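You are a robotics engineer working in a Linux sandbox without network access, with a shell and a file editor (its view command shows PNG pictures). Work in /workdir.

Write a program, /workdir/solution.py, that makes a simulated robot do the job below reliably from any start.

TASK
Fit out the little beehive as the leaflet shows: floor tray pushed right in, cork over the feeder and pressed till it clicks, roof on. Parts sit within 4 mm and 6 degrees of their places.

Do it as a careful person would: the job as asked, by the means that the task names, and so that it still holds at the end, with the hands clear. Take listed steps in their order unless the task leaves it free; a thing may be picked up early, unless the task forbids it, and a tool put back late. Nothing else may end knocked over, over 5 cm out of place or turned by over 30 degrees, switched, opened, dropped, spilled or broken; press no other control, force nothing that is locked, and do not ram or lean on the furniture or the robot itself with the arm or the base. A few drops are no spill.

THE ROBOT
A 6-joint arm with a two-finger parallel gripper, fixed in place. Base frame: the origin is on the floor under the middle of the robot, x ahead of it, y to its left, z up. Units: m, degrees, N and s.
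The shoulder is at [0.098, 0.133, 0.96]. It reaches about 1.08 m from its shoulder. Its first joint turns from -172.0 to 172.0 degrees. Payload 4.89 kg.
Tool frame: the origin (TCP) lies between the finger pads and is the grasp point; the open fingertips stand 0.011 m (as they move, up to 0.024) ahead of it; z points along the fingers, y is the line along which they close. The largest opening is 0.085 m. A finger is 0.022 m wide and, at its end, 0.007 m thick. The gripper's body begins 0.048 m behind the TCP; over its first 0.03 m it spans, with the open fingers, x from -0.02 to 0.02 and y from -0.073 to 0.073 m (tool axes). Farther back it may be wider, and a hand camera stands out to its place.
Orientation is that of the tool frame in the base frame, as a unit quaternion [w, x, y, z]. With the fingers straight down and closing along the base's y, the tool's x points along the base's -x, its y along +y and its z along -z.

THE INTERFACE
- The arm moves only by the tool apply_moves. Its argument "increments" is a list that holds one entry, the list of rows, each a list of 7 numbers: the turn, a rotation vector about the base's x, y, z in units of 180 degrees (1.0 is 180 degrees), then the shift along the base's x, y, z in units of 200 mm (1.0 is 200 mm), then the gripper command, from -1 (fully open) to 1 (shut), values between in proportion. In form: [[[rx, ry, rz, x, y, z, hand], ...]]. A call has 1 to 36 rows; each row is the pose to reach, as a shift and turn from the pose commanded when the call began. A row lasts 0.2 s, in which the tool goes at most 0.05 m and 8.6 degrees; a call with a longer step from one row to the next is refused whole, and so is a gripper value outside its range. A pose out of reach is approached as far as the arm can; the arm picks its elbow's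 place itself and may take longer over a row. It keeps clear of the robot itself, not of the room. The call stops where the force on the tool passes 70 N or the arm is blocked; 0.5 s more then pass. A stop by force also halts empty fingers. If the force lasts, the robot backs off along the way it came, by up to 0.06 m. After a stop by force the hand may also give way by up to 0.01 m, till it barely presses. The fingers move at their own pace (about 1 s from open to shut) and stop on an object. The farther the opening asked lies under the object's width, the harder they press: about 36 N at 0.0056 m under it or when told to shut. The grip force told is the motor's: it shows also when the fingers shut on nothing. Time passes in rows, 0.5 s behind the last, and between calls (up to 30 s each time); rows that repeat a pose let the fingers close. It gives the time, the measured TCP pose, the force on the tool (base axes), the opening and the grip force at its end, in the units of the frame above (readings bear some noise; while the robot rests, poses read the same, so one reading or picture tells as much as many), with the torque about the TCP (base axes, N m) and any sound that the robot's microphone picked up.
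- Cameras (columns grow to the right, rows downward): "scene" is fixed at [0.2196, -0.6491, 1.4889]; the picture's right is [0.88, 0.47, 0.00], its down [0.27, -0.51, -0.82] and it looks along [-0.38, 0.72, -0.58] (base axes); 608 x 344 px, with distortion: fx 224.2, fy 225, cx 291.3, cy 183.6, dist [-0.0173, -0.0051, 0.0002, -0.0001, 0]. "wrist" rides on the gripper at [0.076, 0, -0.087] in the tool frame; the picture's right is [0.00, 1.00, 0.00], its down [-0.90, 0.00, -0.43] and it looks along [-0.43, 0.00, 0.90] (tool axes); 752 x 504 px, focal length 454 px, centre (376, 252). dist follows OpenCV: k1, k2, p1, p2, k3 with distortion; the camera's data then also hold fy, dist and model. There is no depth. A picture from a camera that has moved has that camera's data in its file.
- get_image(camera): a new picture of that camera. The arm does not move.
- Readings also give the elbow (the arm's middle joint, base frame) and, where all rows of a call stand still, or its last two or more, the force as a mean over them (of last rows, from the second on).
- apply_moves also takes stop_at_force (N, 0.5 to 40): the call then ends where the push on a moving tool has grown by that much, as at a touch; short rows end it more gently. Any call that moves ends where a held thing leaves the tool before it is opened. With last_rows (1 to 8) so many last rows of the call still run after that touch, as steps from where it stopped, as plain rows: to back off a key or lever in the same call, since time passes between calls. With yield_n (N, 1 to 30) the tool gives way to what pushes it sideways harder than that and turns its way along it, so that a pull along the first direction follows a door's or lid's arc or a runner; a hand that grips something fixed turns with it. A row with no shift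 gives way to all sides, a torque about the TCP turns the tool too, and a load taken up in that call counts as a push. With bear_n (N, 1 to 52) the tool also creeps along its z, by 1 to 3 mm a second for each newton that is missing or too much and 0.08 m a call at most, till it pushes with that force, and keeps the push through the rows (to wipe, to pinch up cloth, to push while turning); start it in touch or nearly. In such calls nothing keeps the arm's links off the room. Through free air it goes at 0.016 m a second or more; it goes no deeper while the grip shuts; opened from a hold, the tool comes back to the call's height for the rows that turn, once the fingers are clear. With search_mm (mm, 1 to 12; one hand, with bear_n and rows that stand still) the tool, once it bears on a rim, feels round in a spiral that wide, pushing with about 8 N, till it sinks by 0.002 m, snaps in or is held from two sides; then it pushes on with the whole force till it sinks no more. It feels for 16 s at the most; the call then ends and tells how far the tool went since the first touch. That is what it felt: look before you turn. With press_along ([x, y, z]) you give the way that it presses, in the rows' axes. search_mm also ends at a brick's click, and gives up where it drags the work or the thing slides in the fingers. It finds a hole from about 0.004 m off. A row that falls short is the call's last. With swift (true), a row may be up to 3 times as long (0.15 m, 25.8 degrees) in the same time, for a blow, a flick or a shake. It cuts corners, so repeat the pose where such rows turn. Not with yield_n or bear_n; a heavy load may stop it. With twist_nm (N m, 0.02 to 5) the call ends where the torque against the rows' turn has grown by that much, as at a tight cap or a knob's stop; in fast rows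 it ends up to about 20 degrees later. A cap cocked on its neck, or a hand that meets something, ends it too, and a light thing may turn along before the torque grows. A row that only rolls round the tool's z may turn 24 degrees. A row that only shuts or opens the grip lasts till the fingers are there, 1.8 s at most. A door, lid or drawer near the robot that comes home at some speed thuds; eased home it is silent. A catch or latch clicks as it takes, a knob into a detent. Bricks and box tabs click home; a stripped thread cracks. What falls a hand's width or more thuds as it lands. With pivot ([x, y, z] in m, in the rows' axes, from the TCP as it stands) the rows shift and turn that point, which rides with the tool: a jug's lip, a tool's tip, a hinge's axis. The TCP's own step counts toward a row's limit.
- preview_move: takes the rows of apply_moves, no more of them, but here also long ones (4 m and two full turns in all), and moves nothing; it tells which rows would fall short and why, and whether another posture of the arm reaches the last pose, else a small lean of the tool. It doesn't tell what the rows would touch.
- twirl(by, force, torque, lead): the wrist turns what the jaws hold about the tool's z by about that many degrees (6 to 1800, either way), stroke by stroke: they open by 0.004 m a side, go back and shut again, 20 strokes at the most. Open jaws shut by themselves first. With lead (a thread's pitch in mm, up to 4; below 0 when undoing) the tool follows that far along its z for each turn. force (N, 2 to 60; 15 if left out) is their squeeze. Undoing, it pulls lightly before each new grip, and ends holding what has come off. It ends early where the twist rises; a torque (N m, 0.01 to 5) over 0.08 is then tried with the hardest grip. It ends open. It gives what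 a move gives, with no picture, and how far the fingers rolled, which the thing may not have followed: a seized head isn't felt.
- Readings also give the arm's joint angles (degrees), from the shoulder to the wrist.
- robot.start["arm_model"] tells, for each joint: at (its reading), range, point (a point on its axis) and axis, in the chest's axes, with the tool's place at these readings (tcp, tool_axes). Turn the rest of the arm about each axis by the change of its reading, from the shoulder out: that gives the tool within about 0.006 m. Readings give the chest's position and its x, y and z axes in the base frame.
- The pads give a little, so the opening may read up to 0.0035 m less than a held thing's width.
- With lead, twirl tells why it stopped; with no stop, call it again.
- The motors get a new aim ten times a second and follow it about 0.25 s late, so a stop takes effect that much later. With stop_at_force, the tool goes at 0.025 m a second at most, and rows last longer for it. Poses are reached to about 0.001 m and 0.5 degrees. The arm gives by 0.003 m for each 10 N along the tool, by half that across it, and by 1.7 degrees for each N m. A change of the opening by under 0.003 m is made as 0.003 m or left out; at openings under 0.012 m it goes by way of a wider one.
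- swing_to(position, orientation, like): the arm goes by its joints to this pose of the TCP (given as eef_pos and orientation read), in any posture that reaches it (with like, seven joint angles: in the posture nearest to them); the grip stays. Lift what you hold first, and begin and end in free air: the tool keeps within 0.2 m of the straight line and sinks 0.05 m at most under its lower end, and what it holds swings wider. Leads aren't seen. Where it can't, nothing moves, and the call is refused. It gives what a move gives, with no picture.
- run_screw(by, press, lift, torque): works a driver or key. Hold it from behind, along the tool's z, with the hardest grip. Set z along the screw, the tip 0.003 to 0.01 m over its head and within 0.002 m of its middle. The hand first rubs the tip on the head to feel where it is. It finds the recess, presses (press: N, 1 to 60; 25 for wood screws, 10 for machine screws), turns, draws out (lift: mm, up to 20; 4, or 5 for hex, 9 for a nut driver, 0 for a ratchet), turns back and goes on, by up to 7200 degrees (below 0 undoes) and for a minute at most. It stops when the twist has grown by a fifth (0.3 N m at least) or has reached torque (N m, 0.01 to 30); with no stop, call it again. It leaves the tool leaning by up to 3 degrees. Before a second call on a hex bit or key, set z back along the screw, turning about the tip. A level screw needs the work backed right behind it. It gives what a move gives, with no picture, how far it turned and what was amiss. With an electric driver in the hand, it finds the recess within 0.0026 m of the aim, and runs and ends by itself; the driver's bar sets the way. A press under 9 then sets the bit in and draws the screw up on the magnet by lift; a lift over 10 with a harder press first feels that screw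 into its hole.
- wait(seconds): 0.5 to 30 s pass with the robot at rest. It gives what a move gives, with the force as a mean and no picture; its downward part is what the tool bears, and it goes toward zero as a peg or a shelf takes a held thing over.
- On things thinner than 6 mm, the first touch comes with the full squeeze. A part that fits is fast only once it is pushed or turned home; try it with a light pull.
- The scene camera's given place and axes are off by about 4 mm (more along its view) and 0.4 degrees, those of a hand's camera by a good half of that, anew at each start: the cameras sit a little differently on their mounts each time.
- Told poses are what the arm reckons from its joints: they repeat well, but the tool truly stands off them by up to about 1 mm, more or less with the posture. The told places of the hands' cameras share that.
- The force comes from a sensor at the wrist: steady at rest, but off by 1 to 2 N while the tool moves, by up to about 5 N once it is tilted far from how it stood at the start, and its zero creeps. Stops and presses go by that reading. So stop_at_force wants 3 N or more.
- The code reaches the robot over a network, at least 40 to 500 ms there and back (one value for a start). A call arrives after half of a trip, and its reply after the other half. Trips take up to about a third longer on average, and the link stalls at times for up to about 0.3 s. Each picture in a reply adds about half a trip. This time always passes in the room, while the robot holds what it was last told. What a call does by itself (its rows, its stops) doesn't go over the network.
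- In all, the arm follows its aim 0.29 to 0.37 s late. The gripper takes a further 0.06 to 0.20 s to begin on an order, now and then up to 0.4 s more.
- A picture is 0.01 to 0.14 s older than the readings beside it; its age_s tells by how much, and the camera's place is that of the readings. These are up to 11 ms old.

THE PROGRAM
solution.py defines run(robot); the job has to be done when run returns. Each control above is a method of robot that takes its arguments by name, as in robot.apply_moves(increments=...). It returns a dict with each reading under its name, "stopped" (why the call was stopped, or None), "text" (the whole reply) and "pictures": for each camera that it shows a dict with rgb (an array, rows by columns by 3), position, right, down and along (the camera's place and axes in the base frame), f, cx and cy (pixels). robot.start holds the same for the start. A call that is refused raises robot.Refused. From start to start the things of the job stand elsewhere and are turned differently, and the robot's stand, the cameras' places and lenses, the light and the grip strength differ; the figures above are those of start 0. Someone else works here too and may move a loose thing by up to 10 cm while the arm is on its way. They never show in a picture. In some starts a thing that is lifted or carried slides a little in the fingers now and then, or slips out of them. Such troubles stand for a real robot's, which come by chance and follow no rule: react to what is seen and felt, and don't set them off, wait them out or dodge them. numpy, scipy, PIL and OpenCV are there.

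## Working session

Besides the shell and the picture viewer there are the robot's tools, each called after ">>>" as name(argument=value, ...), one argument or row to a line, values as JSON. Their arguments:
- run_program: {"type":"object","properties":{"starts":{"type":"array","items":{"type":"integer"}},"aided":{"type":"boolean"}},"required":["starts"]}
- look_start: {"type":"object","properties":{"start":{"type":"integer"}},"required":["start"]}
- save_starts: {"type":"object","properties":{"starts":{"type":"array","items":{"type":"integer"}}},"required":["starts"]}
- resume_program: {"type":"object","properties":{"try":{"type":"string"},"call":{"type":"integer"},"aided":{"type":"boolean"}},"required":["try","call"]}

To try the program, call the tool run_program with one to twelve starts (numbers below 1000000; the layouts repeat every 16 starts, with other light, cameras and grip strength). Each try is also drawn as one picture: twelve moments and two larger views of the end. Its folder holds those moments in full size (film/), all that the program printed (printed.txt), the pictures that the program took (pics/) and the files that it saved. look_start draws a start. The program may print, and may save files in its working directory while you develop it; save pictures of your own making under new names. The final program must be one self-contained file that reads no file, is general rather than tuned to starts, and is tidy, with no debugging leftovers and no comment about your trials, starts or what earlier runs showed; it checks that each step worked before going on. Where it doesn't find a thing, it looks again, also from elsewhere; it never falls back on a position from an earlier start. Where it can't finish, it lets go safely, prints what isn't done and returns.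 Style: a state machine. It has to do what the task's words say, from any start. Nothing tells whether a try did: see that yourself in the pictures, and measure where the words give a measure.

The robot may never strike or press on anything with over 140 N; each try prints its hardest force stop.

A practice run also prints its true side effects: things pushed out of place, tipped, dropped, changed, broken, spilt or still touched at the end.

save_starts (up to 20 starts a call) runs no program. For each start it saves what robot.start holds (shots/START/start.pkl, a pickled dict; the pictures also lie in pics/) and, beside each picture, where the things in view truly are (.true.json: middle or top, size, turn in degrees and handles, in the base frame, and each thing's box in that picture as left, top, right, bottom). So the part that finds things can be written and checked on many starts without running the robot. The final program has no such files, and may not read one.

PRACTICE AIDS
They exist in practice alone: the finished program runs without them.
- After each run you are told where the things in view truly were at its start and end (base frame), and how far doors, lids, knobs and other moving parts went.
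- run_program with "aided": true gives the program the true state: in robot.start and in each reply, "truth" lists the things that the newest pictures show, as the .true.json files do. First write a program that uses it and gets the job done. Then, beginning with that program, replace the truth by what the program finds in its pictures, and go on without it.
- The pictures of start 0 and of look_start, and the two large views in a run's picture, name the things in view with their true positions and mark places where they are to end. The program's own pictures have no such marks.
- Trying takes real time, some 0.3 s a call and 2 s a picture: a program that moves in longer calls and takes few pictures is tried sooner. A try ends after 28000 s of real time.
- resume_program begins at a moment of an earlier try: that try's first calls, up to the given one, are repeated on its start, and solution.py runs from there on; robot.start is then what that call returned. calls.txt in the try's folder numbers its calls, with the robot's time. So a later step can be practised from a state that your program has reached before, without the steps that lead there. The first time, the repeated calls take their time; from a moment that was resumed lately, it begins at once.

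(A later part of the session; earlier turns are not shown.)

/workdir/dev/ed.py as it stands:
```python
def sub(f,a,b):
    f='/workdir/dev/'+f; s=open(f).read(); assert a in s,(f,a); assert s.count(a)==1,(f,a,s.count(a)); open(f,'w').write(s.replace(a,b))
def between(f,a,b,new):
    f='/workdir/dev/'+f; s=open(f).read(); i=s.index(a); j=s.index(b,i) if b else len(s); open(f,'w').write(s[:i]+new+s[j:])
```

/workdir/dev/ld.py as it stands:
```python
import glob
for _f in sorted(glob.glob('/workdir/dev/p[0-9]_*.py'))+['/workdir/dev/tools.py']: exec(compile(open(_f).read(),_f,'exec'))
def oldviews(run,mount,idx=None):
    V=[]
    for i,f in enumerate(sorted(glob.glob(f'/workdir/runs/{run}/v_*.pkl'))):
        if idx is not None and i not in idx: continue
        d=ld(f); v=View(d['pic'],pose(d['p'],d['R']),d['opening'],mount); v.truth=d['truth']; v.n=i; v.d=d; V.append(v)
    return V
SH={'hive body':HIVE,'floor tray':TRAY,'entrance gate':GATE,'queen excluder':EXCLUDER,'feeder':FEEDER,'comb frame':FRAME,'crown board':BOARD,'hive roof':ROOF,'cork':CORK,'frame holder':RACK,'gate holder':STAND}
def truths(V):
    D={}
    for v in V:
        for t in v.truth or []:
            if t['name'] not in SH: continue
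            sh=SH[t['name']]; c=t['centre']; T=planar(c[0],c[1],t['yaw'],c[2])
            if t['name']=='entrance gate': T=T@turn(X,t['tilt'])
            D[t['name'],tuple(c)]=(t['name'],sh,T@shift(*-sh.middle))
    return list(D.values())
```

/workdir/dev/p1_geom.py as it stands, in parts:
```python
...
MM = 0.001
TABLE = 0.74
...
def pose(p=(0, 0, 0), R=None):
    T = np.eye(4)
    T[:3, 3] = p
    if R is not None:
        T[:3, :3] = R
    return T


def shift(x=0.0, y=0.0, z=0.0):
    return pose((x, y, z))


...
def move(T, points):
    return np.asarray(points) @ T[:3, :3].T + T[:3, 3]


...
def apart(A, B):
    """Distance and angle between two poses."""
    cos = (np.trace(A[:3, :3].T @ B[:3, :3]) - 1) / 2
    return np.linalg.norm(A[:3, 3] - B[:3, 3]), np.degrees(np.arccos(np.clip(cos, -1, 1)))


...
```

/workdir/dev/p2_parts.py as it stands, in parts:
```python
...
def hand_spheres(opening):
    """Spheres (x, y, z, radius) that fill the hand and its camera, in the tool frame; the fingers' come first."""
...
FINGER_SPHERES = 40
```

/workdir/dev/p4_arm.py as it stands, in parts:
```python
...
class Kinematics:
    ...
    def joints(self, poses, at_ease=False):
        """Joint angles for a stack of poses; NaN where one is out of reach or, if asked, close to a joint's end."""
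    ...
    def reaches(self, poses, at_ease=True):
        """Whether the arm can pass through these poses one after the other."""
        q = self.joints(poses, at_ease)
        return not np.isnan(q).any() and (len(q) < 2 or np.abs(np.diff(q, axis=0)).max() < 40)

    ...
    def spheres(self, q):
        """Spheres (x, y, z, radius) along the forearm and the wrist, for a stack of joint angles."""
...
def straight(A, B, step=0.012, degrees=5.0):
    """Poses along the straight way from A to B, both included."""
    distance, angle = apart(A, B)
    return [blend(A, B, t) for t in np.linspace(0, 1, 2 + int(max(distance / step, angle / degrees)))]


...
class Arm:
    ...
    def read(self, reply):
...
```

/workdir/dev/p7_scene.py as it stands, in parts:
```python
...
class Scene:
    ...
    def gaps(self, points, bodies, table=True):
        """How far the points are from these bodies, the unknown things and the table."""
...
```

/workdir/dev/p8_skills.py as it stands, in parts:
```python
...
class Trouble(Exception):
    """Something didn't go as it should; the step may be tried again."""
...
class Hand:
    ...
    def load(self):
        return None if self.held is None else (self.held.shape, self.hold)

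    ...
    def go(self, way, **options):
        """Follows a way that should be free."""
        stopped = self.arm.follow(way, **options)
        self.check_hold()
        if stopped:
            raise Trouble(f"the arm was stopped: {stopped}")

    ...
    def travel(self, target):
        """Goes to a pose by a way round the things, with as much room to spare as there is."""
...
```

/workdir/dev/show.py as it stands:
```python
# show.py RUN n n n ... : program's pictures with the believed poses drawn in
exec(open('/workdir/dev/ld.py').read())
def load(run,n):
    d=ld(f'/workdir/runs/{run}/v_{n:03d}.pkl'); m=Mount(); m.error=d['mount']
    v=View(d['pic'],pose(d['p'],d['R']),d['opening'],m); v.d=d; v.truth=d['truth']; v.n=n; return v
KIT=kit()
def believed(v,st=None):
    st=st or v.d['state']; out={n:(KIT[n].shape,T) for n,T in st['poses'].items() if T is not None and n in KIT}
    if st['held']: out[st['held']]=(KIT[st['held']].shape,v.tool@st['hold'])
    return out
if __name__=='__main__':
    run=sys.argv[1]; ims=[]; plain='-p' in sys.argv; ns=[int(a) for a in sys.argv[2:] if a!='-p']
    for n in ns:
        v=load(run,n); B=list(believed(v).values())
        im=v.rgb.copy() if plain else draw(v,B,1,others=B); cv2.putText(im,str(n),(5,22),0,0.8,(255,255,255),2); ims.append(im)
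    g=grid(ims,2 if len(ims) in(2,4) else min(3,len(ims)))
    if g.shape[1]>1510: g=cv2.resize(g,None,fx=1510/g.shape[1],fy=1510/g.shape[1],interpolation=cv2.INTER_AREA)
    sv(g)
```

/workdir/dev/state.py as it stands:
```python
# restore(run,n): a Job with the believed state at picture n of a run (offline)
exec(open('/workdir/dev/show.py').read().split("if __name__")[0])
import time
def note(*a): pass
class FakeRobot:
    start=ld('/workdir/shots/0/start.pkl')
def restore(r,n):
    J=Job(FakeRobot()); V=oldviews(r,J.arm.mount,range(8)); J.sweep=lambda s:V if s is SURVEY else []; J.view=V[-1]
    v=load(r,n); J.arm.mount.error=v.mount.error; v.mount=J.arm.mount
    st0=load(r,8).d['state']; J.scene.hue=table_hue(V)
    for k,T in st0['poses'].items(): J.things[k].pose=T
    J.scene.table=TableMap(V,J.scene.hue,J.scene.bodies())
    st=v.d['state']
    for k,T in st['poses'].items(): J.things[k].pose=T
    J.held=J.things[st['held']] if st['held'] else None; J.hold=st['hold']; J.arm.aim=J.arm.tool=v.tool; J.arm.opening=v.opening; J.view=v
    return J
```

```bash
cd /workdir; for s in 7 9 17 20; do echo "=== $s"; grep -n -B4 -A3 "left the tool" runs/021_start$s/log.txt | cut -c1-170; done; grep -h "slid" runs/021_*/log.txt | cut -c1-150 | head -40
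```

```text
=== 7
13-#39 v13 t87 refit floor tray [-0.7 -0.9 -0.2|0.0 0.0 -0.1] 0.8761 143
14-#40 v13 t89 settle 0 [0.3   0.091 0.389]
15-#41 v14 t89 near 0.798 114
16-#43 v14 t93 grip floor tray 0.0068 40.4 [ 0.35 -0.07  0.39]
17:#45 v14 t100    reply stopped in row 18: the held thing left the tool; the commanded pose is now the measured one [-0.4  0.9 -0.1] {'heard': 'thud'}
18-#45 v14 t100 TROUBLE the floor tray slipped out of the fingers
19-#46 v14 t101 STATE put the floor tray in
20-#51 v16 t110 refit floor tray [114.0 -78.7 -39.9|-10.7 8.8 -34.1] 0.03992 371
--
23-#54 v17 t118 refit floor tray [1.6 -1.2 -1.2|-0.2 0.1 0.1] 0.8589 142
24-#55 v17 t120 settle 0 [0.274 0.217 0.092]
25-#56 v18 t120 near 0.8191 115
26-#58 v18 t124 grip floor tray 0.0068 40.8 [-0.05  0.3   0.11]
27:#60 v18 t128    reply stopped in row 5: the held thing left the tool; the commanded pose is now the measured one [0.  0.2 0.1] 
28-#60 v18 t128 TROUBLE the floor tray slipped out of the fingers
29-#61 v18 t130 STATE put the floor tray in
30-#66 v20 t138 refit floor tray [-1.3 1.5 0.3|0.1 0.1 -0.2] 0.5691 417
--
51-#98 v28 t216 near 0.7954 167
52-#100 v28 t221 grip gate 0.06 40 [0.43 0.6  0.09]
53-#102 v29 t222 hold gate 0.7533 129 [-0.4 -0.1 -0.8|-0.2 -0.3 -0.2]
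54-#102 v29 t222 slid gate 0.9334 129 [-0.5 -0.1 -1.3|-0.5 0.2 -0.2]
55:#104 v29 t235    reply stopped in row 15: the held thing left the tool; the commanded pose is now the measured one [-0.5  0.2 -0.2] {'heard': 'thud, thud, thud'}
56-#104 v29 t235 TROUBLE the gate slipped out of the fingers
57-#105 v29 t236 STATE put the gate in
58-#110 v31 t245 refit gate [-82.9 -904.2 -176.3|74.6 -5.2 18.5] 0 0
=== 9
47-#101 v29 t259 refit gate [0.1 -0.7 -0.5|0.6 -0.3 -0.1] 0.789 132
48-#102 v29 t261 settle 0 [0.204 0.163 0.44 ]
49-#103 v30 t261 near 0.8116 132
50-#105 v30 t267 grip gate 0.0631 42 [-0.87  1.07  1.4 ]
51:#106 v30 t268    reply stopped in row 4: the held thing left the tool; the commanded pose is now the measured one [-0.3  1.   0.6] 
52:#106 v30 t268 TROUBLE the arm was stopped: stopped in row 4: the held thing left the tool; the commanded pose is now the measured one
53-#108 v30 t271 STATE put the gate in
54-#113 v32 t282 refit gate [5.3 6.8 -19.4|-0.9 -4.7 -2.1] 0.6739 322
55-#113 v32 t282 found gate [995.9 -309.6 741.8|36.5 71.7 108.5]
--
151-#260 v67 t606 refit frame 3 [-0.6 0.0 0.6|0.1 0.2 0.0] 0.8429 100
152-#262 v67 t610 settle 1 [0.376 0.317 0.409]
153-#263 v68 t610 near 0.8914 106
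154-#265 v68 t614 grip frame 3 0.018 44.5 [-0.59 -0.54  0.97]
155:#266 v68 t616    reply stopped in row 5: the held thing left the tool; the commanded pose is now the measured one [-0.1 -0.1 -0.1] 
156-#266 v68 t616 TROUBLE the frame 3 slipped out of the fingers
157-#267 v68 t617 STATE put the frame 3 in
158-#272 v70 t627 refit frame 3 [-0.1 -6.6 7.9|0.0 0.3 -0.5] 0.6484 538
--
230-#370 v98 t819 refit roof [-0.5 -0.2 -0.2|-0.0 -0.0 -0.1] 0.7035 178
231-#371 v98 t822 settle 0 [0.148 0.294 0.022]
232-#372 v99 t822 near 0.7849 147
233-#374 v99 t826 grip roof 0.0199 44.5 [-0.5   0.19  1.02]
234:#375 v99 t828    reply stopped in row 5: the held thing left the tool; the commanded pose is now the measured one [-0.5 -0.2 -0.1] 
235-#375 v99 t828 TROUBLE the roof slipped out of the fingers
236-#376 v99 t829 STATE put the roof on
237-#381 v101 t840 refit roof [0.3 -0.4 -0.9|0.1 -0.1 0.2] 0.7356 632
=== 17
85-#136 v40 t364 refit frame 1 [-0.4 -1.3 -0.6|-0.1 -0.0 -0.1] 0.9382 100
86-#137 v40 t367 settle 0 [0.212 0.174 0.048]
87-#138 v41 t367 near 0.8535 106
88-#140 v41 t372 grip frame 1 0.0179 36.8 [ 0.01 -0.41  1.15]
89:#141 v41 t374    reply stopped in row 5: the held thing left the tool; the commanded pose is now the measured one [-0.7  0.  -0.1] 
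90-#141 v41 t374 TROUBLE the frame 1 slipped out of the fingers
91-#142 v41 t376 STATE put the frame 1 in
92-#147 v43 t386 refit frame 1 [-1.1 0.2 8.3|0.0 1.0 0.2] 0.679 417
=== 20
141-#239 v61 t573 settle 1 [0.08  0.304 0.333]
142-#240 v62 t573 near 0.9162 106
143-#242 v62 t578 grip frame 4 0.0181 38 [ 0.94 -0.13  0.77]
144-#244 v63 t580 hold frame 4 0.869 78 [-0.2 -0.4 -0.0|0.0 -0.0 0.1]
145:#245 v63 t583    reply stopped in row 10: the held thing left the tool; the commanded pose is now the measured one [0.7 0.  0.5] {'heard': 'thud'}
146-#245 v63 t583 TROUBLE the frame 4 slipped out of the fingers
147-#246 v63 t585    reply  [ 0.9 -0.1 -0.1] {'heard': 'thud'}
148-#246 v63 t585 STATE put the frame 4 in
#48 v16 t126 slid floor tray 0.9047 66 [-0.4 0.3 0.9|-0.1 -1.1 0.0]
#55 v18 t148 slid floor tray 0.8308 66 [0.8 0.1 -0.5|-0.1 0.1 -0.1]
#86 v25 t229 slid gate 0.855 125 [0.4 0.7 -1.2|-0.6 -0.7 0.1]
#121 v34 t306 slid excluder 0.9304 121 [5.2 0.2 2.2|-0.6 0.2 0.1]
#149 v39 t361 slid feeder 0.67 174 [0.5 -0.7 0.0|-0.5 -0.6 -0.1]
#169 v44 t406 slid frame 1 0.6424 109 [-0.4 0.0 0.4|-0.2 -0.2 0.1]
#245 v64 t561 slid crown board 0.8351 118 [0.7 0.6 0.4|-0.1 -0.1 0.0]
#263 v69 t596 slid cork 0.8683 35 [-0.1 -0.5 0.9|0.5 -0.0 0.0]
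#295 v79 t668 slid roof 0.9194 94 [0.0 0.6 0.3|0.0 0.1 -0.1]
#49 v16 t130 slid floor tray 0.8183 67 [0.2 -0.2 0.4|-0.2 -0.3 -0.4]
#90 v25 t243 slid gate 0.7329 97 [-1.2 -0.1 0.3|-0.2 -0.8 -0.2]
#107 v29 t275 slid excluder 0.9271 121 [4.4 0.7 0.5|-0.5 0.1 0.1]
#157 v40 t382 slid frame 1 0.9104 78 [1.0 0.5 -0.6|-0.0 -0.3 0.1]
#159 v41 t387 slid frame 1 0.8559 77 [-1.1 0.1 -0.4|-0.1 -0.2 -0.1]
#243 v64 t564 slid crown board 0.8023 92 [-0.9 0.4 0.2|-0.2 0.2 -0.1]
#259 v68 t608 slid crown board 0.8288 90 [-0.5 -0.2 -0.4|-0.1 -1.6 -0.0]
#278 v72 t645 slid cork 0.9265 36 [-0.6 0.6 1.6|-0.2 -0.2 -0.0]
#73 v21 t176 slid gate 0.7525 136 [-0.5 0.4 0.5|0.1 1.7 -0.2]
#90 v25 t215 slid gate 0.9095 128 [0.2 -0.3 -0.1|0.7 -0.9 -0.0]
#123 v34 t288 slid excluder 0.9219 121 [4.1 0.9 -1.7|-0.5 0.0 0.0]
#149 v41 t345 slid feeder 0.7734 177 [0.9 0.4 5.9|-0.2 0.9 0.3]
#166 v46 t380 slid frame 1 0.8188 77 [1.0 0.1 -0.2|-0.0 0.0 -0.1]
#186 v51 t418 slid frame 2 0.8332 76 [0.7 -0.2 -0.4|0.0 -0.1 0.2]
#57 v19 t170 slid gate 0.8756 118 [-0.7 0.2 0.2|-0.3 -0.7 0.0]
#73 v23 t210 slid gate 0.9124 128 [-0.9 0.5 -0.1|-0.2 -0.8 -0.0]
#90 v27 t255 slid gate 0.7954 97 [-1.1 -0.3 1.2|0.1 -0.4 0.1]
#104 v31 t284 slid excluder 0.8749 121 [3.0 -0.6 0.4|0.4 0.2 -0.2]
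#123 v36 t328 slid feeder 0.7431 167 [-0.3 -0.1 -0.1|0.2 -0.6 0.2]
#127 v38 t340 slid feeder 0.7282 171 [0.0 -0.2 2.4|0.1 -0.7 0.0]
#260 v71 t619 slid cork 0.8437 35 [0.2 -0.4 -0.1|0.7 -1.1 -0.3]
#61 v20 t155 slid floor tray 0.792 71 [-0.4 -0.4 1.4|0.5 -0.6 -0.3]
#88 v25 t224 slid gate 0.75 119 [-0.7 0.0 -0.7|-0.0 1.1 0.0]
#106 v29 t279 slid gate 0.7208 111 [0.0 0.0 2.0|-0.3 0.5 -0.1]
#131 v34 t320 slid excluder 0.8634 121 [3.0 0.5 -1.1|-0.7 0.3 -0.0]
#257 v66 t589 slid crown board 0.572 159 [-0.6 0.1 1.4|-0.1 -0.5 -0.1]
#278 v70 t629 slid cork 0.7814 34 [-0.4 -0.3 1.2|0.2 0.3 0.0]
#108 v29 t289 slid gate 0.779 98 [-0.3 0.5 -0.8|-0.1 -0.8 0.0]
#126 v33 t324 slid excluder 0.9306 119 [3.2 0.5 1.0|-0.7 0.1 -0.0]
#161 v44 t406 slid feeder 0.7194 174 [-0.3 -0.1 3.9|-0.3 -1.6 -0.1]
#182 v49 t450 slid frame 1 0.7914 83 [0.9 0.9 -0.2|0.9 0.1 0.1]
```

View /workdir/runs/021_start7/film.png

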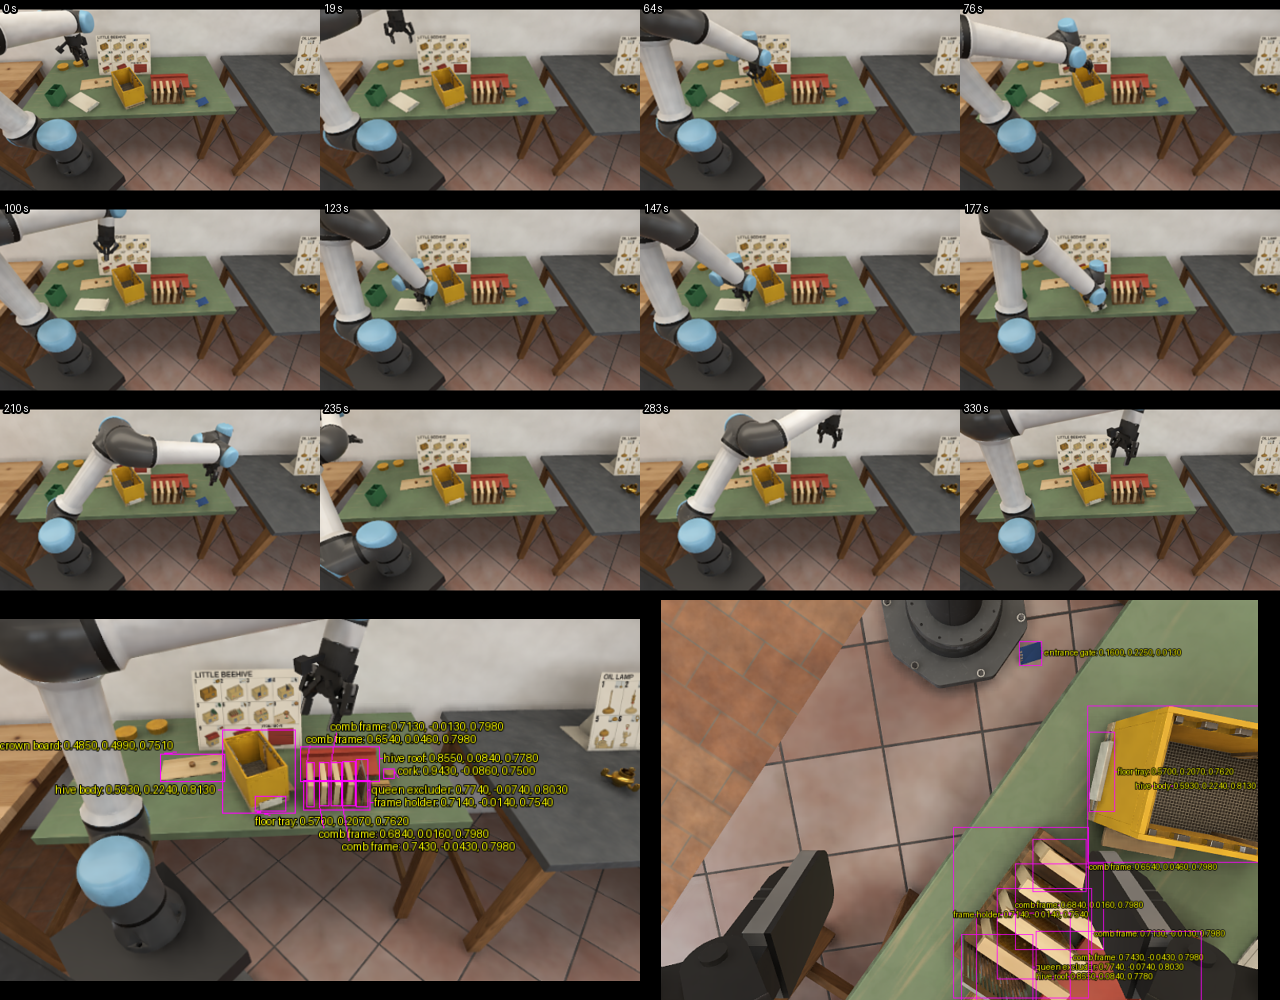

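```bash
cd /workdir; for p in "7 45" "7 60" "7 104" "20 245"; do set -- $p; grep -A6 "^$2 " runs/021_start$1/replies.txt | head -5 | cut -c1-300; done; grep -A4 "^265 " runs/020_start3/replies.txt | cut -c1-200; ls runs/021_start20/film; python3 dev/show.py 021_start20 63 64 65 66 -p
```

```text
45 time: 101.0
eef_pos: [0.4463, 0.1962, 1.0966]
orientation: [-0.103, -0.461, 0.88, 0.055]
force: [-0.4, 0.8, -0.1]
moment: [-0.09, -0.05, 0.01]
60 time: 129.7
eef_pos: [0.3977, 0.2408, 0.9133]
orientation: [0.0, -0.33, 0.944, -0.001]
force: [0.2, 0.2, -0.1]
moment: [-0.01, 0.03, -0.02]
104 time: 235.9
eef_pos: [0.2641, 0.5809, 1.1329]
orientation: [0.337, 0.726, -0.25, 0.544]
force: [-0.1, 0.7, 0.0]
moment: [0.09, 0.09, 0.0]
245 time: 584.7
eef_pos: [0.7353, -0.0739, 1.0573]
orientation: [0.0, -0.599, 0.801, -0.002]
force: [0.9, -0.1, -0.1]
moment: [0.01, 0.14, -0.03]
265 time: 610.6
eef_pos: [0.5881, 0.4089, 1.0981]
orientation: [-0.001, 0.937, 0.35, 0.001]
force: [0.1, -0.1, -0.3]
moment: [0.01, 0.0, 0.0]
00_0s.png
01_28s.png
02_86s.png
03_115s.png
04_187s.png
05_237s.png
06_330s.png
07_408s.png
08_568s.png
09_702s.png
10_914s.png
11_1000s.png
```

View /workdir/tmp/o.png

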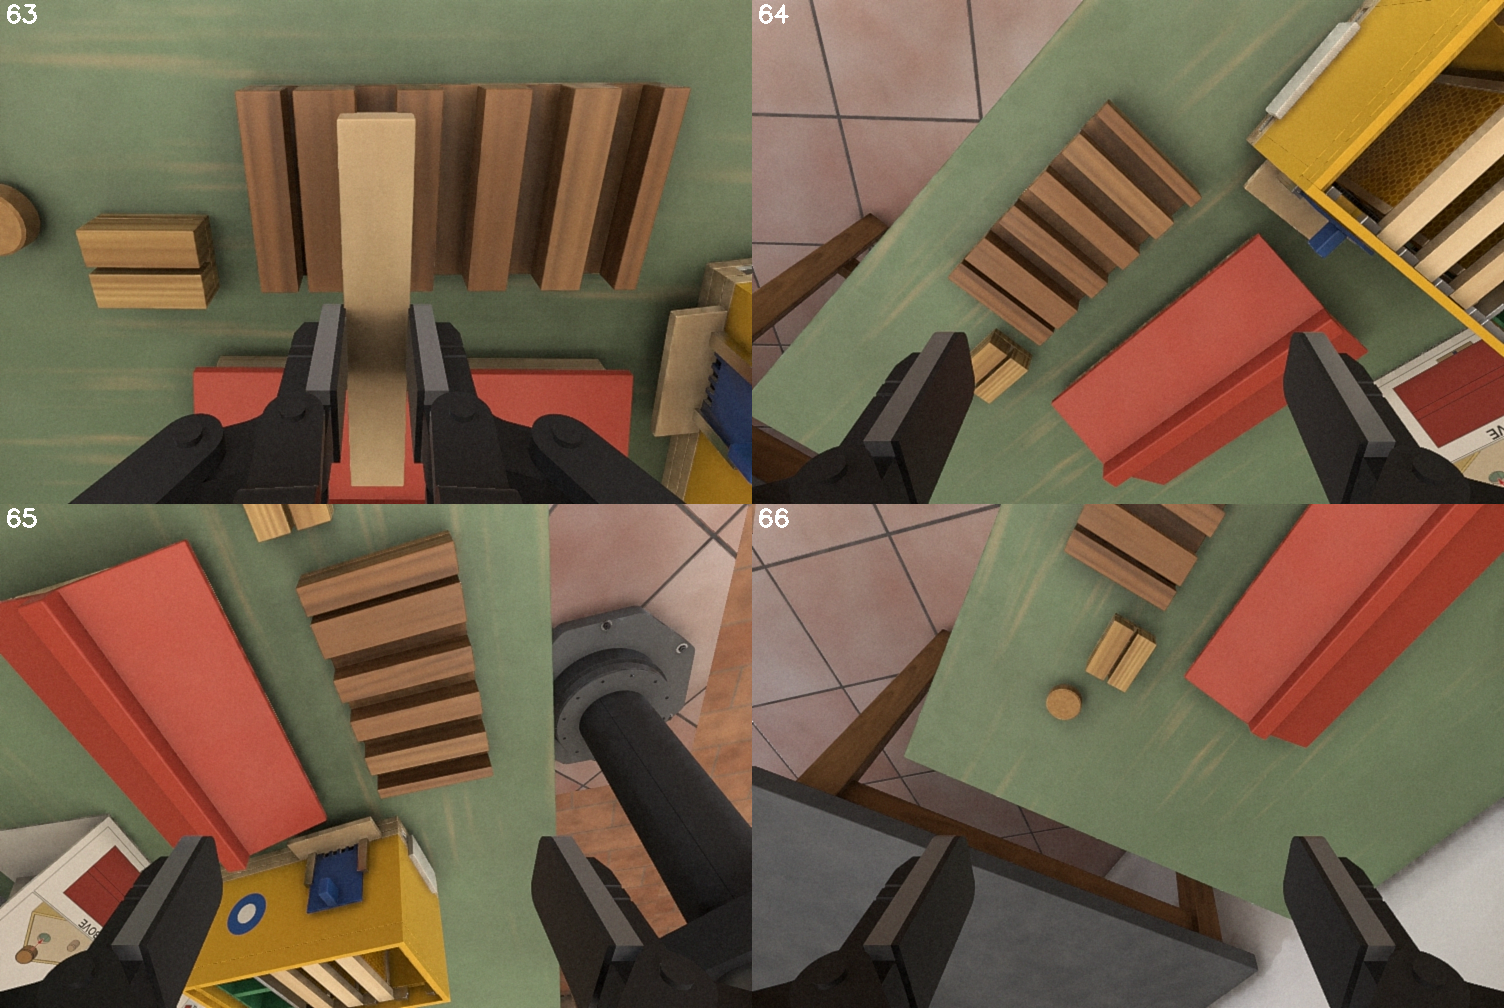

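```bash
cd /workdir
grep -h "found" runs/02[01]_*/log.txt | cut -c1-100 | awk '{print $4,$5}' | sort | uniq -c; grep -B6 "found hive" runs/0{19,20,21}_*/log.txt | cut -c1-150 | head -60
cp dev/p7_scene.py tmp/p7_old.py
cat > tmp/e.py <<'EOF'
exec(open('/workdir/dev/ed.py').read())
between('p7_scene.py','    def room(self','    def raised','''    def clearances(self, poses, opening, bodies, load=None):
        """For each tool pose, the room of the fingers, the rest of the arm, and a load (shape, pose in hand)."""
        hand, arm = hand_spheres(opening), self.kinematics.spheres(np.nan_to_num(self.kinematics.joints(poses)))
        carried = np.zeros((0, 3)) if load is None else move(load[1], load[0].cage)
        points = np.vstack([hand[:, :3], carried]) @ poses[:, :3, :3].transpose(0, 2, 1) + poses[:, None, :3, 3]
        gap = self.gaps(np.concatenate([arm[..., :3], points], 1), bodies)
        gap -= np.r_[arm[0, :, 3], hand[:, 3], np.zeros(len(carried))]
        parts = np.split(gap, np.cumsum([arm.shape[1], FINGER_SPHERES, len(hand) - FINGER_SPHERES]), axis=1)
        links, fingers, palm, rest = (part.min(1, initial=1.0) for part in parts)
        return np.stack([fingers, np.minimum(palm, links), rest], 1)

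    def room(self, poses, opening, bodies, load=None):
        """The least of these clearances along a way; below zero if the arm can't follow it at ease."""
        poses = np.asarray(poses).reshape(-1, 4, 4)
        return self.clearances(poses, opening, bodies, load).min(0) if self.kinematics.reaches(poses) else np.full(3, -1.0)

''')
between('p7_scene.py','    def route(self',None,'''    def tracks(self, start, end, count):
        """Ways from start to end, without regard to their height: the arm's own arc, and ones that bend away from it."""
        ends, random = self.kinematics.joints([start, end]), np.random.default_rng(0)
        s = np.linspace(0, 1, 10 + int(max(np.abs(ends[1] - ends[0]) * (0.5, 0.45, 0.3, 0.2, 0.2, 0.12))))[:, None]
        even, tracks = ends[0] + s * (ends[1] - ends[0]), []
        for wide in np.linspace(0, 0.25, count):
            early = random.uniform(0, 0.6) * (wide > 0)
            turning = ends[0] + np.clip((s - early) / (0.4 if wide else 1), 0, 1) * (ends[1] - ends[0])
            track = self.kinematics.links(np.c_[even[:, 0], turning[:, 1:]])[-1]
            track[:, :3, 3] = self.kinematics.links(even)[-1][:, :3, 3]
            track[:, :2, 3] += 3 * s * (1 - s) * np.c_[1 - s, s] @ random.normal(size=(2, 2)) * wide
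            tracks.append(track)
        return np.array(tracks)

    def route(self, start, end, opening, bodies, load, margin, count):
        """A way of tool poses that keeps a margin from all things, or None; a load stays low and over the table."""
        if np.isnan(self.kinematics.joints([start, end])).any():
            return None
        ends = np.array([start, end])
        there = np.minimum(self.clearances(ends, opening, bodies, load), margin) - MM

        def free(poses, share):
            away = np.linalg.norm((poses[:, None] - ends)[..., :3, :] * (0.05, 0.05, 0.05, 1), axis=(2, 3))
            wanted = np.minimum((there + 0.3 * share * away[..., None]).min(1), share * margin)
            return (self.clearances(poses, opening, bodies, load) >= wanted).all(1)

        tracks = self.tracks(start, end, count)
        run = np.cumsum(np.linalg.norm(np.diff(tracks, axis=1, prepend=tracks[:, :1])[..., :2, :] * (0.05, 0.05, 0.05, 1), axis=(2, 3)), 1)
        poses = tracks.reshape(-1, 4, 4)
        poses[:, 2, 3] = min(ends[:, 2, 3])
        blocked = np.flatnonzero(~free(poses, 1))
        poses[blocked, 2, 3] += 0.32
        for step in (0.16, 0.08, 0.04, 0.02, 0.01)[:5 * bool(len(blocked))]:
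            poses[blocked, 2, 3] -= step * free(shift(z=-step) @ poses[blocked], 1)
        needed = np.c_[np.full(count, start[2, 3]), tracks[..., 2, 3], np.full(count, end[2, 3])]
        needed[:, 1:-1] = np.max([needed[:, 1:-1], np.c_[needed[:, 1], needed[:, 1:-2]], np.c_[needed[:, 2:-1], needed[:, -2]]], 0)
        spans = np.abs(run[..., None] - np.pad(run, ((0, 0), (1, 1)), "edge")[:, None])
        tracks[..., 2, 3] = (needed[:, None] - (0.3 if load is None else 2.5) * spans).max(2)
        ways = np.concatenate([np.tile(start, (count, 1, 1, 1)), tracks, np.tile(end, (count, 1, 1, 1))], 1)
        steps = np.linalg.norm(np.diff(ways, axis=1)[..., :3, :] * (0.07, 0.07, 0.07, 1), axis=(2, 3))
        for way in ways[np.argsort(np.sum(steps * (0.5 + self.hazard(ways[:, 1:], load)), 1))]:
            if self.kinematics.reaches(way, at_ease=False):
                way = np.array([T for a, b in zip(way, way[1:]) for T in straight(a, b)[1:]])
                if free(way, 0.5).all():
                    return way
        return None

    def hazard(self, poses, load):
        """How bad it would be to lose the load at these tool poses: the worse, the higher and the nearer to the table's edge."""
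        if load is None:
            return 0.0
        T = poses @ load[1]
        height = np.maximum((T[..., 2, :3] @ load[0].cage.T).min(-1) + T[..., 2, 3] - TABLE, 0)
        return height / 0.1 + 6 * np.exp(-self.table.margin((T @ np.r_[load[0].middle, 1])[..., :3]) / (0.02 + 0.4 * height))
''')
between('p8_skills.py','        for margin in (0.05 if','        raise Trouble("there is no free way")','''        tries = ((0.05, 6), (0.025, 50), (0.01, 50)) if self.held is None else ((0.02, 50), (0.01, 100))
        for margin, count in tries:
            way = self.scene.route(self.arm.aim, target, self.arm.opening, bodies, self.load, margin, count)
            if way is not None:
                return self.go(way, speed=0.2 if self.held is None else 0.14)
''')
EOF
python3 tmp/e.py
cat > tmp/r2.py <<'EOF'
exec(open('/workdir/dev/state.py').read())
for r in sys.argv[1:]:
    J=restore(r,9); N=len(glob.glob(f'/workdir/runs/{r}/v_*.pkl')); D=[ld(f'/workdir/runs/{r}/v_{n:03d}.pkl') for n in range(N)]
    tt=[]
    for n in range(8,N-1):
        a,b=D[n],D[n+1]; A,B=pose(a['p'],a['R']),pose(b['p'],b['R']); st=a['state']
        if st['held']!=b['state']['held'] or apart(A,B)[0]<0.08: continue
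        for k,T in st['poses'].items(): J.things[k].pose=T
        J.held=J.things[st['held']] if st['held'] else None; J.hold=st['hold']; J.arm.aim=A; J.arm.opening=a['opening']
        W=[]; J.go=lambda way,**o: W.append(way); t=time.time()
        try: J.travel(B)
        except Trouble: print(r,n,st['held'],'NO WAY'); continue
        w=W[0]; L=np.linalg.norm(np.diff(w[:,:3,3],axis=0),axis=1).sum(); dt=time.time()-t
        if J.held:
            T=w@J.hold; h=(T[:,2,:3]@J.held.shape.cage.T).min(-1)+T[:,2,3]-TABLE; m=J.scene.table.margin((T@np.r_[J.held.shape.middle,1])[:,:3])
            print(r,n,st['held'],'len %.2f/%.2f h0 %.3f h1 %.3f max %.3f mean %.3f edge %.2f/%.2f  %.1fs'%(L,apart(A,B)[0],h[0],h[-1],h.max(),h.mean(),m.min(),min(m[0],m[-1]),dt))
        else: tt.append((dt,L/apart(A,B)[0]))
    print('empty',np.mean(tt,0),np.max(tt,0))
EOF
OMP_NUM_THREADS=1 python3 tmp/r2.py 021_start12 021_start9
```

```text
      3 found crown
      1 found excluder
      1 found feeder
      3 found floor
      2 found frame
      6 found gate
      1 found hive
      3 found roof
runs/019_start0/log.txt-#20 v8 t55 refit hive [0.1 -0.0 -0.0|0.0 -0.1 -0.1] 0.7985 247
runs/019_start0/log.txt-#21 v8 t57 settle 0 [0.464 0.046 0.19 ]
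runs/019_start0/log.txt-#22 v9 t57 near 0.8107 108
runs/019_start0/log.txt-#24 v9 t62 grip hive 0.0121 35.7 [ 0.25 -0.73  0.37]
runs/019_start0/log.txt-#36 v12 t94 refit hive [0.4 2.7 0.5|-0.0 -0.0 -0.1] 0.5342 1630
runs/019_start0/log.txt-#40 v14 t102 refit hive [1.2 2.2 0.6|0.0 -0.0 -0.2] 0.5334 1410
runs/019_start0/log.txt:#40 v14 t102 found hive [665.0 372.3 740.8|0.0 -0.1 64.7]
runs/019_start0/log.txt-#40 v14 t102 STATE make room round the hive
runs/019_start0/log.txt-#46 v17 t119 refit hive [-0.4 -0.7 -0.1|0.0 0.1 -0.0] 0.4898 1847
runs/019_start0/log.txt-#50 v19 t129 refit hive [-0.5 -0.6 0.0|0.0 0.1 -0.0] 0.6185 1316
runs/019_start0/log.txt:#50 v19 t129 found hive [665.2 371.6 740.8|0.0 -0.0 64.7]
runs/019_start0/log.txt-#50 v19 t129 STATE make room round the hive
runs/019_start0/log.txt-#56 v22 t145 refit hive [-0.0 -0.2 -0.2|0.0 -0.0 0.0] 0.4785 1840
runs/019_start0/log.txt-#60 v24 t155 refit hive [0.3 0.6 -0.2|0.0 -0.0 0.0] 0.5754 1421
runs/019_start0/log.txt:#60 v24 t155 found hive [664.9 372.1 740.6|0.0 -0.0 64.7]
runs/019_start0/log.txt-#60 v24 t155 STATE make room round the hive
runs/019_start0/log.txt-#66 v27 t171 refit hive [-0.2 -0.5 0.1|-0.0 0.0 -0.0] 0.486 1840
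runs/019_start0/log.txt-#70 v29 t181 refit hive [-0.1 -0.7 0.1|-0.0 0.0 -0.0] 0.6346 1310
runs/019_start0/log.txt:#70 v29 t181 found hive [665.4 371.7 740.6|0.0 -0.0 64.7]
runs/019_start0/log.txt-#70 v29 t181 STATE make room round the hive
runs/019_start0/log.txt-#76 v32 t197 refit hive [-0.2 -0.2 -0.1|-0.0 0.0 0.0] 0.4798 1840
runs/019_start0/log.txt-#80 v34 t207 refit hive [0.3 0.3 -0.3|0.0 -0.0 0.0] 0.5429 1421
runs/019_start0/log.txt:#80 v34 t207 found hive [665.3 372.5 740.4|0.1 -0.2 64.7]
--
runs/019_start13/log.txt-#20 v8 t57 refit hive [-0.8 0.5 -0.6|0.0 0.0 -0.0] 0.7618 296
runs/019_start13/log.txt-#21 v8 t60 settle 0 [0.142 0.372 0.412]
runs/019_start13/log.txt-#22 v9 t60 near 0.7478 156
runs/019_start13/log.txt-#24 v9 t65 grip hive 0.012 39.1 [ 0.58 -0.61  0.78]
runs/019_start13/log.txt-#36 v12 t90 refit hive [0.5 -1.7 -0.3|-0.0 0.0 0.2] 0.4987 1641
runs/019_start13/log.txt-#40 v14 t100 refit hive [0.2 -3.0 -0.3|-0.1 0.0 0.2] 0.682 1159
runs/019_start13/log.txt:#40 v14 t100 found hive [567.3 293.8 739.7|-0.1 -0.0 65.1]
runs/019_start13/log.txt-#40 v14 t100 STATE make room round the hive
runs/019_start13/log.txt-#46 v17 t118 refit hive [-0.4 0.1 -0.1|0.0 -0.0 0.0] 0.5349 1896
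runs/019_start13/log.txt-#50 v19 t126 refit hive [0.0 -0.1 -0.1|-0.0 0.0 -0.0] 0.6795 1157
runs/019_start13/log.txt:#50 v19 t126 found hive [567.5 293.8 739.6|-0.1 -0.0 65.1]
runs/019_start13/log.txt-#50 v19 t126 STATE make room round the hive
runs/019_start13/log.txt-#56 v22 t144 refit hive [-0.6 0.3 -0.0|0.0 -0.0 0.1] 0.5379 1891
runs/019_start13/log.txt-#60 v24 t152 refit hive [-0.2 -0.1 -0.0|0.0 -0.0 -0.0] 0.6953 1158
runs/019_start13/log.txt:#60 v24 t152 found hive [567.5 293.6 739.6|-0.1 -0.0 65.1]
runs/019_start13/log.txt-#60 v24 t152 STATE make room round the hive
runs/019_start13/log.txt-#66 v27 t169 refit hive [-0.3 0.5 -0.0|0.0 -0.0 0.1] 0.5033 1900
runs/019_start13/log.txt-#70 v29 t177 refit hive [0.2 0.3 -0.2|-0.0 0.0 0.0] 0.6708 1159
runs/019_start13/log.txt:#70 v29 t177 found hive [567.3 293.9 739.4|-0.1 -0.0 65.1]
runs/019_start13/log.txt-#70 v29 t177 STATE make room round the hive
runs/019_start13/log.txt-#76 v32 t195 refit hive [-0.6 0.2 0.3|0.0 -0.0 0.0] 0.5303 1899
runs/019_start13/log.txt-#80 v34 t203 refit hive [-0.0 -0.1 0.4|-0.0 0.0 0.0] 0.6637 1157
runs/019_start13/log.txt:#80 v34 t203 found hive [567.4 293.8 739.8|-0.1 -0.0 65.1]
--
runs/019_start2/log.txt-#20 v8 t57 refit hive [0.3 -0.2 -0.2|-0.0 0.0 -0.0] 0.765 246
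runs/019_start2/log.txt-#21 v8 t59 settle 0 [0.068 0.486 0.303]
runs/019_start2/log.txt-#22 v9 t59 near 0.1295 116
runs/019_start2/log.txt-#23 v9 t61 TROUBLE the fingers missed the hive
runs/019_start2/log.txt-#24 v9 t62 STATE make room round the hive
runs/019_start2/log.txt-#24 v9 t62 hive to [576.0 275.0 740.0|0.0 0.0 -42.2] [536.0 215.0 739.7|0.0 -0.0 -132.2]
runs/019_start2/log.txt:#29 v11 t72 found hive [571.4 272.7 739.9|0.1 -0.1 -132.4]
--
runs/021_start18/log.txt-#20 v8 t58 refit hive [-0.3 0.3 -0.1|0.0 -0.0 -0.1] 0.7023 209
runs/021_start18/log.txt-#21 v8 t61 settle 0 [0.086 0.57  0.022]
runs/021_start18/log.txt-#22 v9 t61 near 0.1268 84
runs/021_start18/log.txt-#23 v9 t63 TROUBLE the fingers missed the hive
021_start12 15 floor tray len 0.82/0.62 h0 0.299 h1 0.011 max 0.299 mean 0.116 edge 0.16/0.19  4.2s
021_start12 16 floor tray len 0.81/0.61 h0 0.021 h1 0.299 max 0.299 mean 0.131 edge 0.19/0.19  4.3s
021_start12 17 floor tray len 0.81/0.61 h0 0.298 h1 0.012 max 0.298 mean 0.115 edge 0.16/0.19  4.1s
021_start12 18 floor tray len 0.81/0.62 h0 0.022 h1 0.298 max 0.298 mean 0.131 edge 0.19/0.19  4.4s
021_start12 19 floor tray len 0.83/0.61 h0 0.298 h1 0.011 max 0.298 mean 0.116 edge 0.16/0.19  4.1s
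021_start12 34 excluder len 0.42/0.32 h0 0.058 h1 0.160 max 0.168 mean 0.138 edge 0.15/0.15  1.1s
021_start12 39 feeder len 0.77/0.58 h0 0.041 h1 0.157 max 0.170 mean 0.094 edge 0.20/0.20  1.5s
021_start12 44 frame 1 len 0.31/0.20 h0 0.058 h1 0.158 max 0.168 mean 0.136 edge 0.14/0.14  1.0s
021_start12 49 frame 2 len 0.36/0.26 h0 0.049 h1 0.158 max 0.169 mean 0.141 edge 0.14/0.14  1.1s
021_start12 54 frame 3 len 0.43/0.33 h0 0.058 h1 0.158 max 0.168 mean 0.136 edge 0.14/0.14  1.3s
021_start12 59 frame 4 len 0.48/0.40 h0 0.048 h1 0.158 max 0.168 mean 0.131 edge 0.14/0.14  1.4s
021_start12 64 crown board len 0.44/0.34 h0 0.040 h1 0.160 max 0.170 mean 0.135 edge 0.20/0.20  3.7s
021_start12 69 cork len 0.55/0.48 h0 0.040 h1 0.164 max 0.170 mean 0.089 edge 0.12/0.12  2.9s
021_start12 77 roof len 0.42/0.28 h0 0.039 h1 0.199 max 0.199 mean 0.118 edge 0.21/0.21  4.2s
021_start12 78 roof len 0.26/0.21 h0 0.199 h1 0.173 max 0.199 mean 0.171 edge 0.20/0.20  5.3s
empty [0.1081 1.1291] [0.5563 1.3915]
021_start9 13 floor tray len 0.48/0.34 h0 0.299 h1 0.011 max 0.299 mean 0.163 edge 0.00/0.00  9.4s
021_start9 47 excluder len 0.52/0.42 h0 0.048 h1 0.155 max 0.168 mean 0.109 edge 0.15/0.15  1.3s
021_start9 53 feeder len 0.70/0.60 h0 0.039 h1 0.258 max 0.258 mean 0.102 edge 0.12/0.13  1.4s
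021_start9 54 feeder len 0.28/0.23 h0 0.258 h1 0.158 max 0.258 mean 0.184 edge 0.12/0.12  0.8s
021_start9 59 frame 1 len 0.42/0.26 h0 0.048 h1 0.158 max 0.167 mean 0.118 edge 0.13/0.13  1.0s
021_start9 64 frame 2 len 0.33/0.26 h0 0.048 h1 0.158 max 0.168 mean 0.138 edge 0.13/0.13  1.0s
021_start9 73 frame 3 len 0.35/0.28 h0 0.048 h1 0.158 max 0.168 mean 0.124 edge 0.13/0.13  0.8s
021_start9 78 frame 4 len 0.36/0.29 h0 0.048 h1 0.157 max 0.168 mean 0.111 edge 0.14/0.15  0.9s
021_start9 87 crown board len 0.43/0.35 h0 0.040 h1 0.160 max 0.170 mean 0.132 edge 0.25/0.25  2.8s
021_start9 92 cork len 0.58/0.52 h0 0.050 h1 0.164 max 0.170 mean 0.107 edge 0.04/0.04  5.2s
021_start9 104 roof len 0.43/0.38 h0 0.040 h1 0.140 max 0.140 mean 0.067 edge 0.05/0.05  4.0s
021_start9 105 roof len 0.30/0.25 h0 0.140 h1 0.174 max 0.184 mean 0.156 edge 0.05/0.05  5.1s
empty [0.0632 1.1691] [0.6683 2.4253]
```

```bash
cd /workdir; for r in runs/02[01]_*; do echo $r $(grep "tray in" $r/log.txt | grep -v STATE | grep -v TROUBLE| sed 's/.*tray in//' | cut -d'|' -f1 | tr '\n' ' '); done; sed -n '/put the floor tray in/,/STATE push/p' runs/021_start12/log.txt | cut -c1-150;  for r in runs/02[01]_*; do echo $r $(grep "lowered" $r/log.txt | awk '{print $5}' | uniq -c | awk '$1>1{print $2"x"$1}'); done
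```

```text
runs/020_start0 [-0.7 -0.2 -0.0
runs/020_start10 [-132.8 -0.2 0.2 [-131.6 0.5 1.5 [-132.5 -1.2 0.5 [-132.6 0.9 -0.2 [-132.5 -1.1 1.8 [-132.7 -0.7 1.0 [-132.6 0.8 0.8 [-132.9 -0.7 -0.6 [-0.1 1.1 -1.1
runs/020_start12 [0.4 0.0 0.6
runs/020_start3 [-0.5 -0.2 -0.4
runs/020_start4 [-133.3 0.4 0.8 [-133.7 0.9 0.6 [-133.4 -0.8 0.6 [-133.3 0.7 -0.3 [-2.2 -0.0 1.9
runs/020_start5 [0.5 -0.4 0.1
runs/020_start7 [-0.1 -0.6 0.6
runs/020_start9 [-0.8 -0.0 -0.3
runs/021_start11
runs/021_start12 [-132.1 -0.4 1.1 [-132.6 -0.3 3.5 [-0.1 0.7 -2.7
runs/021_start13 [-0.3 0.1 0.3
runs/021_start14
runs/021_start15 [-0.3 0.0 0.2
runs/021_start17 [0.1 0.6 -0.3
runs/021_start18 [-0.1 -0.9 -0.5
runs/021_start20 [0.6 -0.6 -0.5
runs/021_start6 [-0.6 0.4 -0.0
runs/021_start7 [0.2 0.3 -0.2
runs/021_start8
runs/021_start9 [0.2 -0.5 -0.2
#36 v12 t90 STATE put the floor tray in
#36 v12 t90 grasp floor tray [-101.5 0.0 30.0|127.3 -127.3 0.0] 0 [0.   0.   0.09]
#39 v13 t100 refit floor tray [0.5 -0.5 -0.3|0.0 -0.0 0.0] 0.8791 140
#40 v13 t103 settle 0 [0.189 0.398 0.053]
#41 v14 t103 near 0.8578 113
#43 v14 t107 grip floor tray 0.0069 27 [-0.09  0.53  0.04]
#46 v15 t118 refit hive [-0.7 0.1 -0.2|-0.0 0.0 0.1] 0.7221 615
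#48 v16 t126 hold floor tray 0.7656 65 [0.3 0.3 -0.2|0.2 -0.1 0.0]
#48 v16 t126 slid floor tray 0.9047 66 [-0.4 0.3 0.9|-0.1 -1.1 0.0]
#49 v16 t128 settle 0 [0.347 0.2   0.575]
#50 v16 t130 tray in [-132.1 -0.4 1.1|0.3 -0.2 -0.2]
#53 v17 t140 refit hive [-0.6 -0.2 -0.2|-0.0 0.0 0.1] 0.7093 624
#55 v18 t148 hold floor tray 0.7686 66 [0.5 0.0 -0.1|0.0 -0.0 0.1]
#55 v18 t148 slid floor tray 0.8308 66 [0.8 0.1 -0.5|-0.1 0.1 -0.1]
#57 v18 t151 settle 1 [0.241 0.456 0.821]
#58 v18 t153 tray in [-132.6 -0.3 3.5|0.2 -0.2 -0.1]
#61 v19 t164 refit hive [2.4 -0.2 -0.3|-0.0 0.0 -0.0] 0.7145 620
#63 v20 t172 hold floor tray 0.8132 67 [-0.2 0.2 -0.1|0.1 -0.1 -0.0]
#64 v20 t173 settle 0 [0.262 0.401 0.481]
#66 v20 t183 tray in [-0.1 0.7 -2.7|0.1 0.1 0.1]
#68 v20 t186 STATE push the floor tray home
runs/020_start0 framex4 crownx4
runs/020_start10 framex4 crownx2
runs/020_start12
runs/020_start3 excluderx2 framex4
runs/020_start4 framex4
runs/020_start5 framex4 crownx4
runs/020_start7 feederx2 framex6 crownx10
runs/020_start9
runs/021_start11
runs/021_start12 framex4
runs/021_start13 framex4 crownx2
runs/021_start14
runs/021_start15 framex4
runs/021_start17 framex4
runs/021_start18 framex4
runs/021_start20 framex3
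runs/021_start6 framex4
runs/021_start7
runs/021_start8
runs/021_start9 excluderx2 framex4
```

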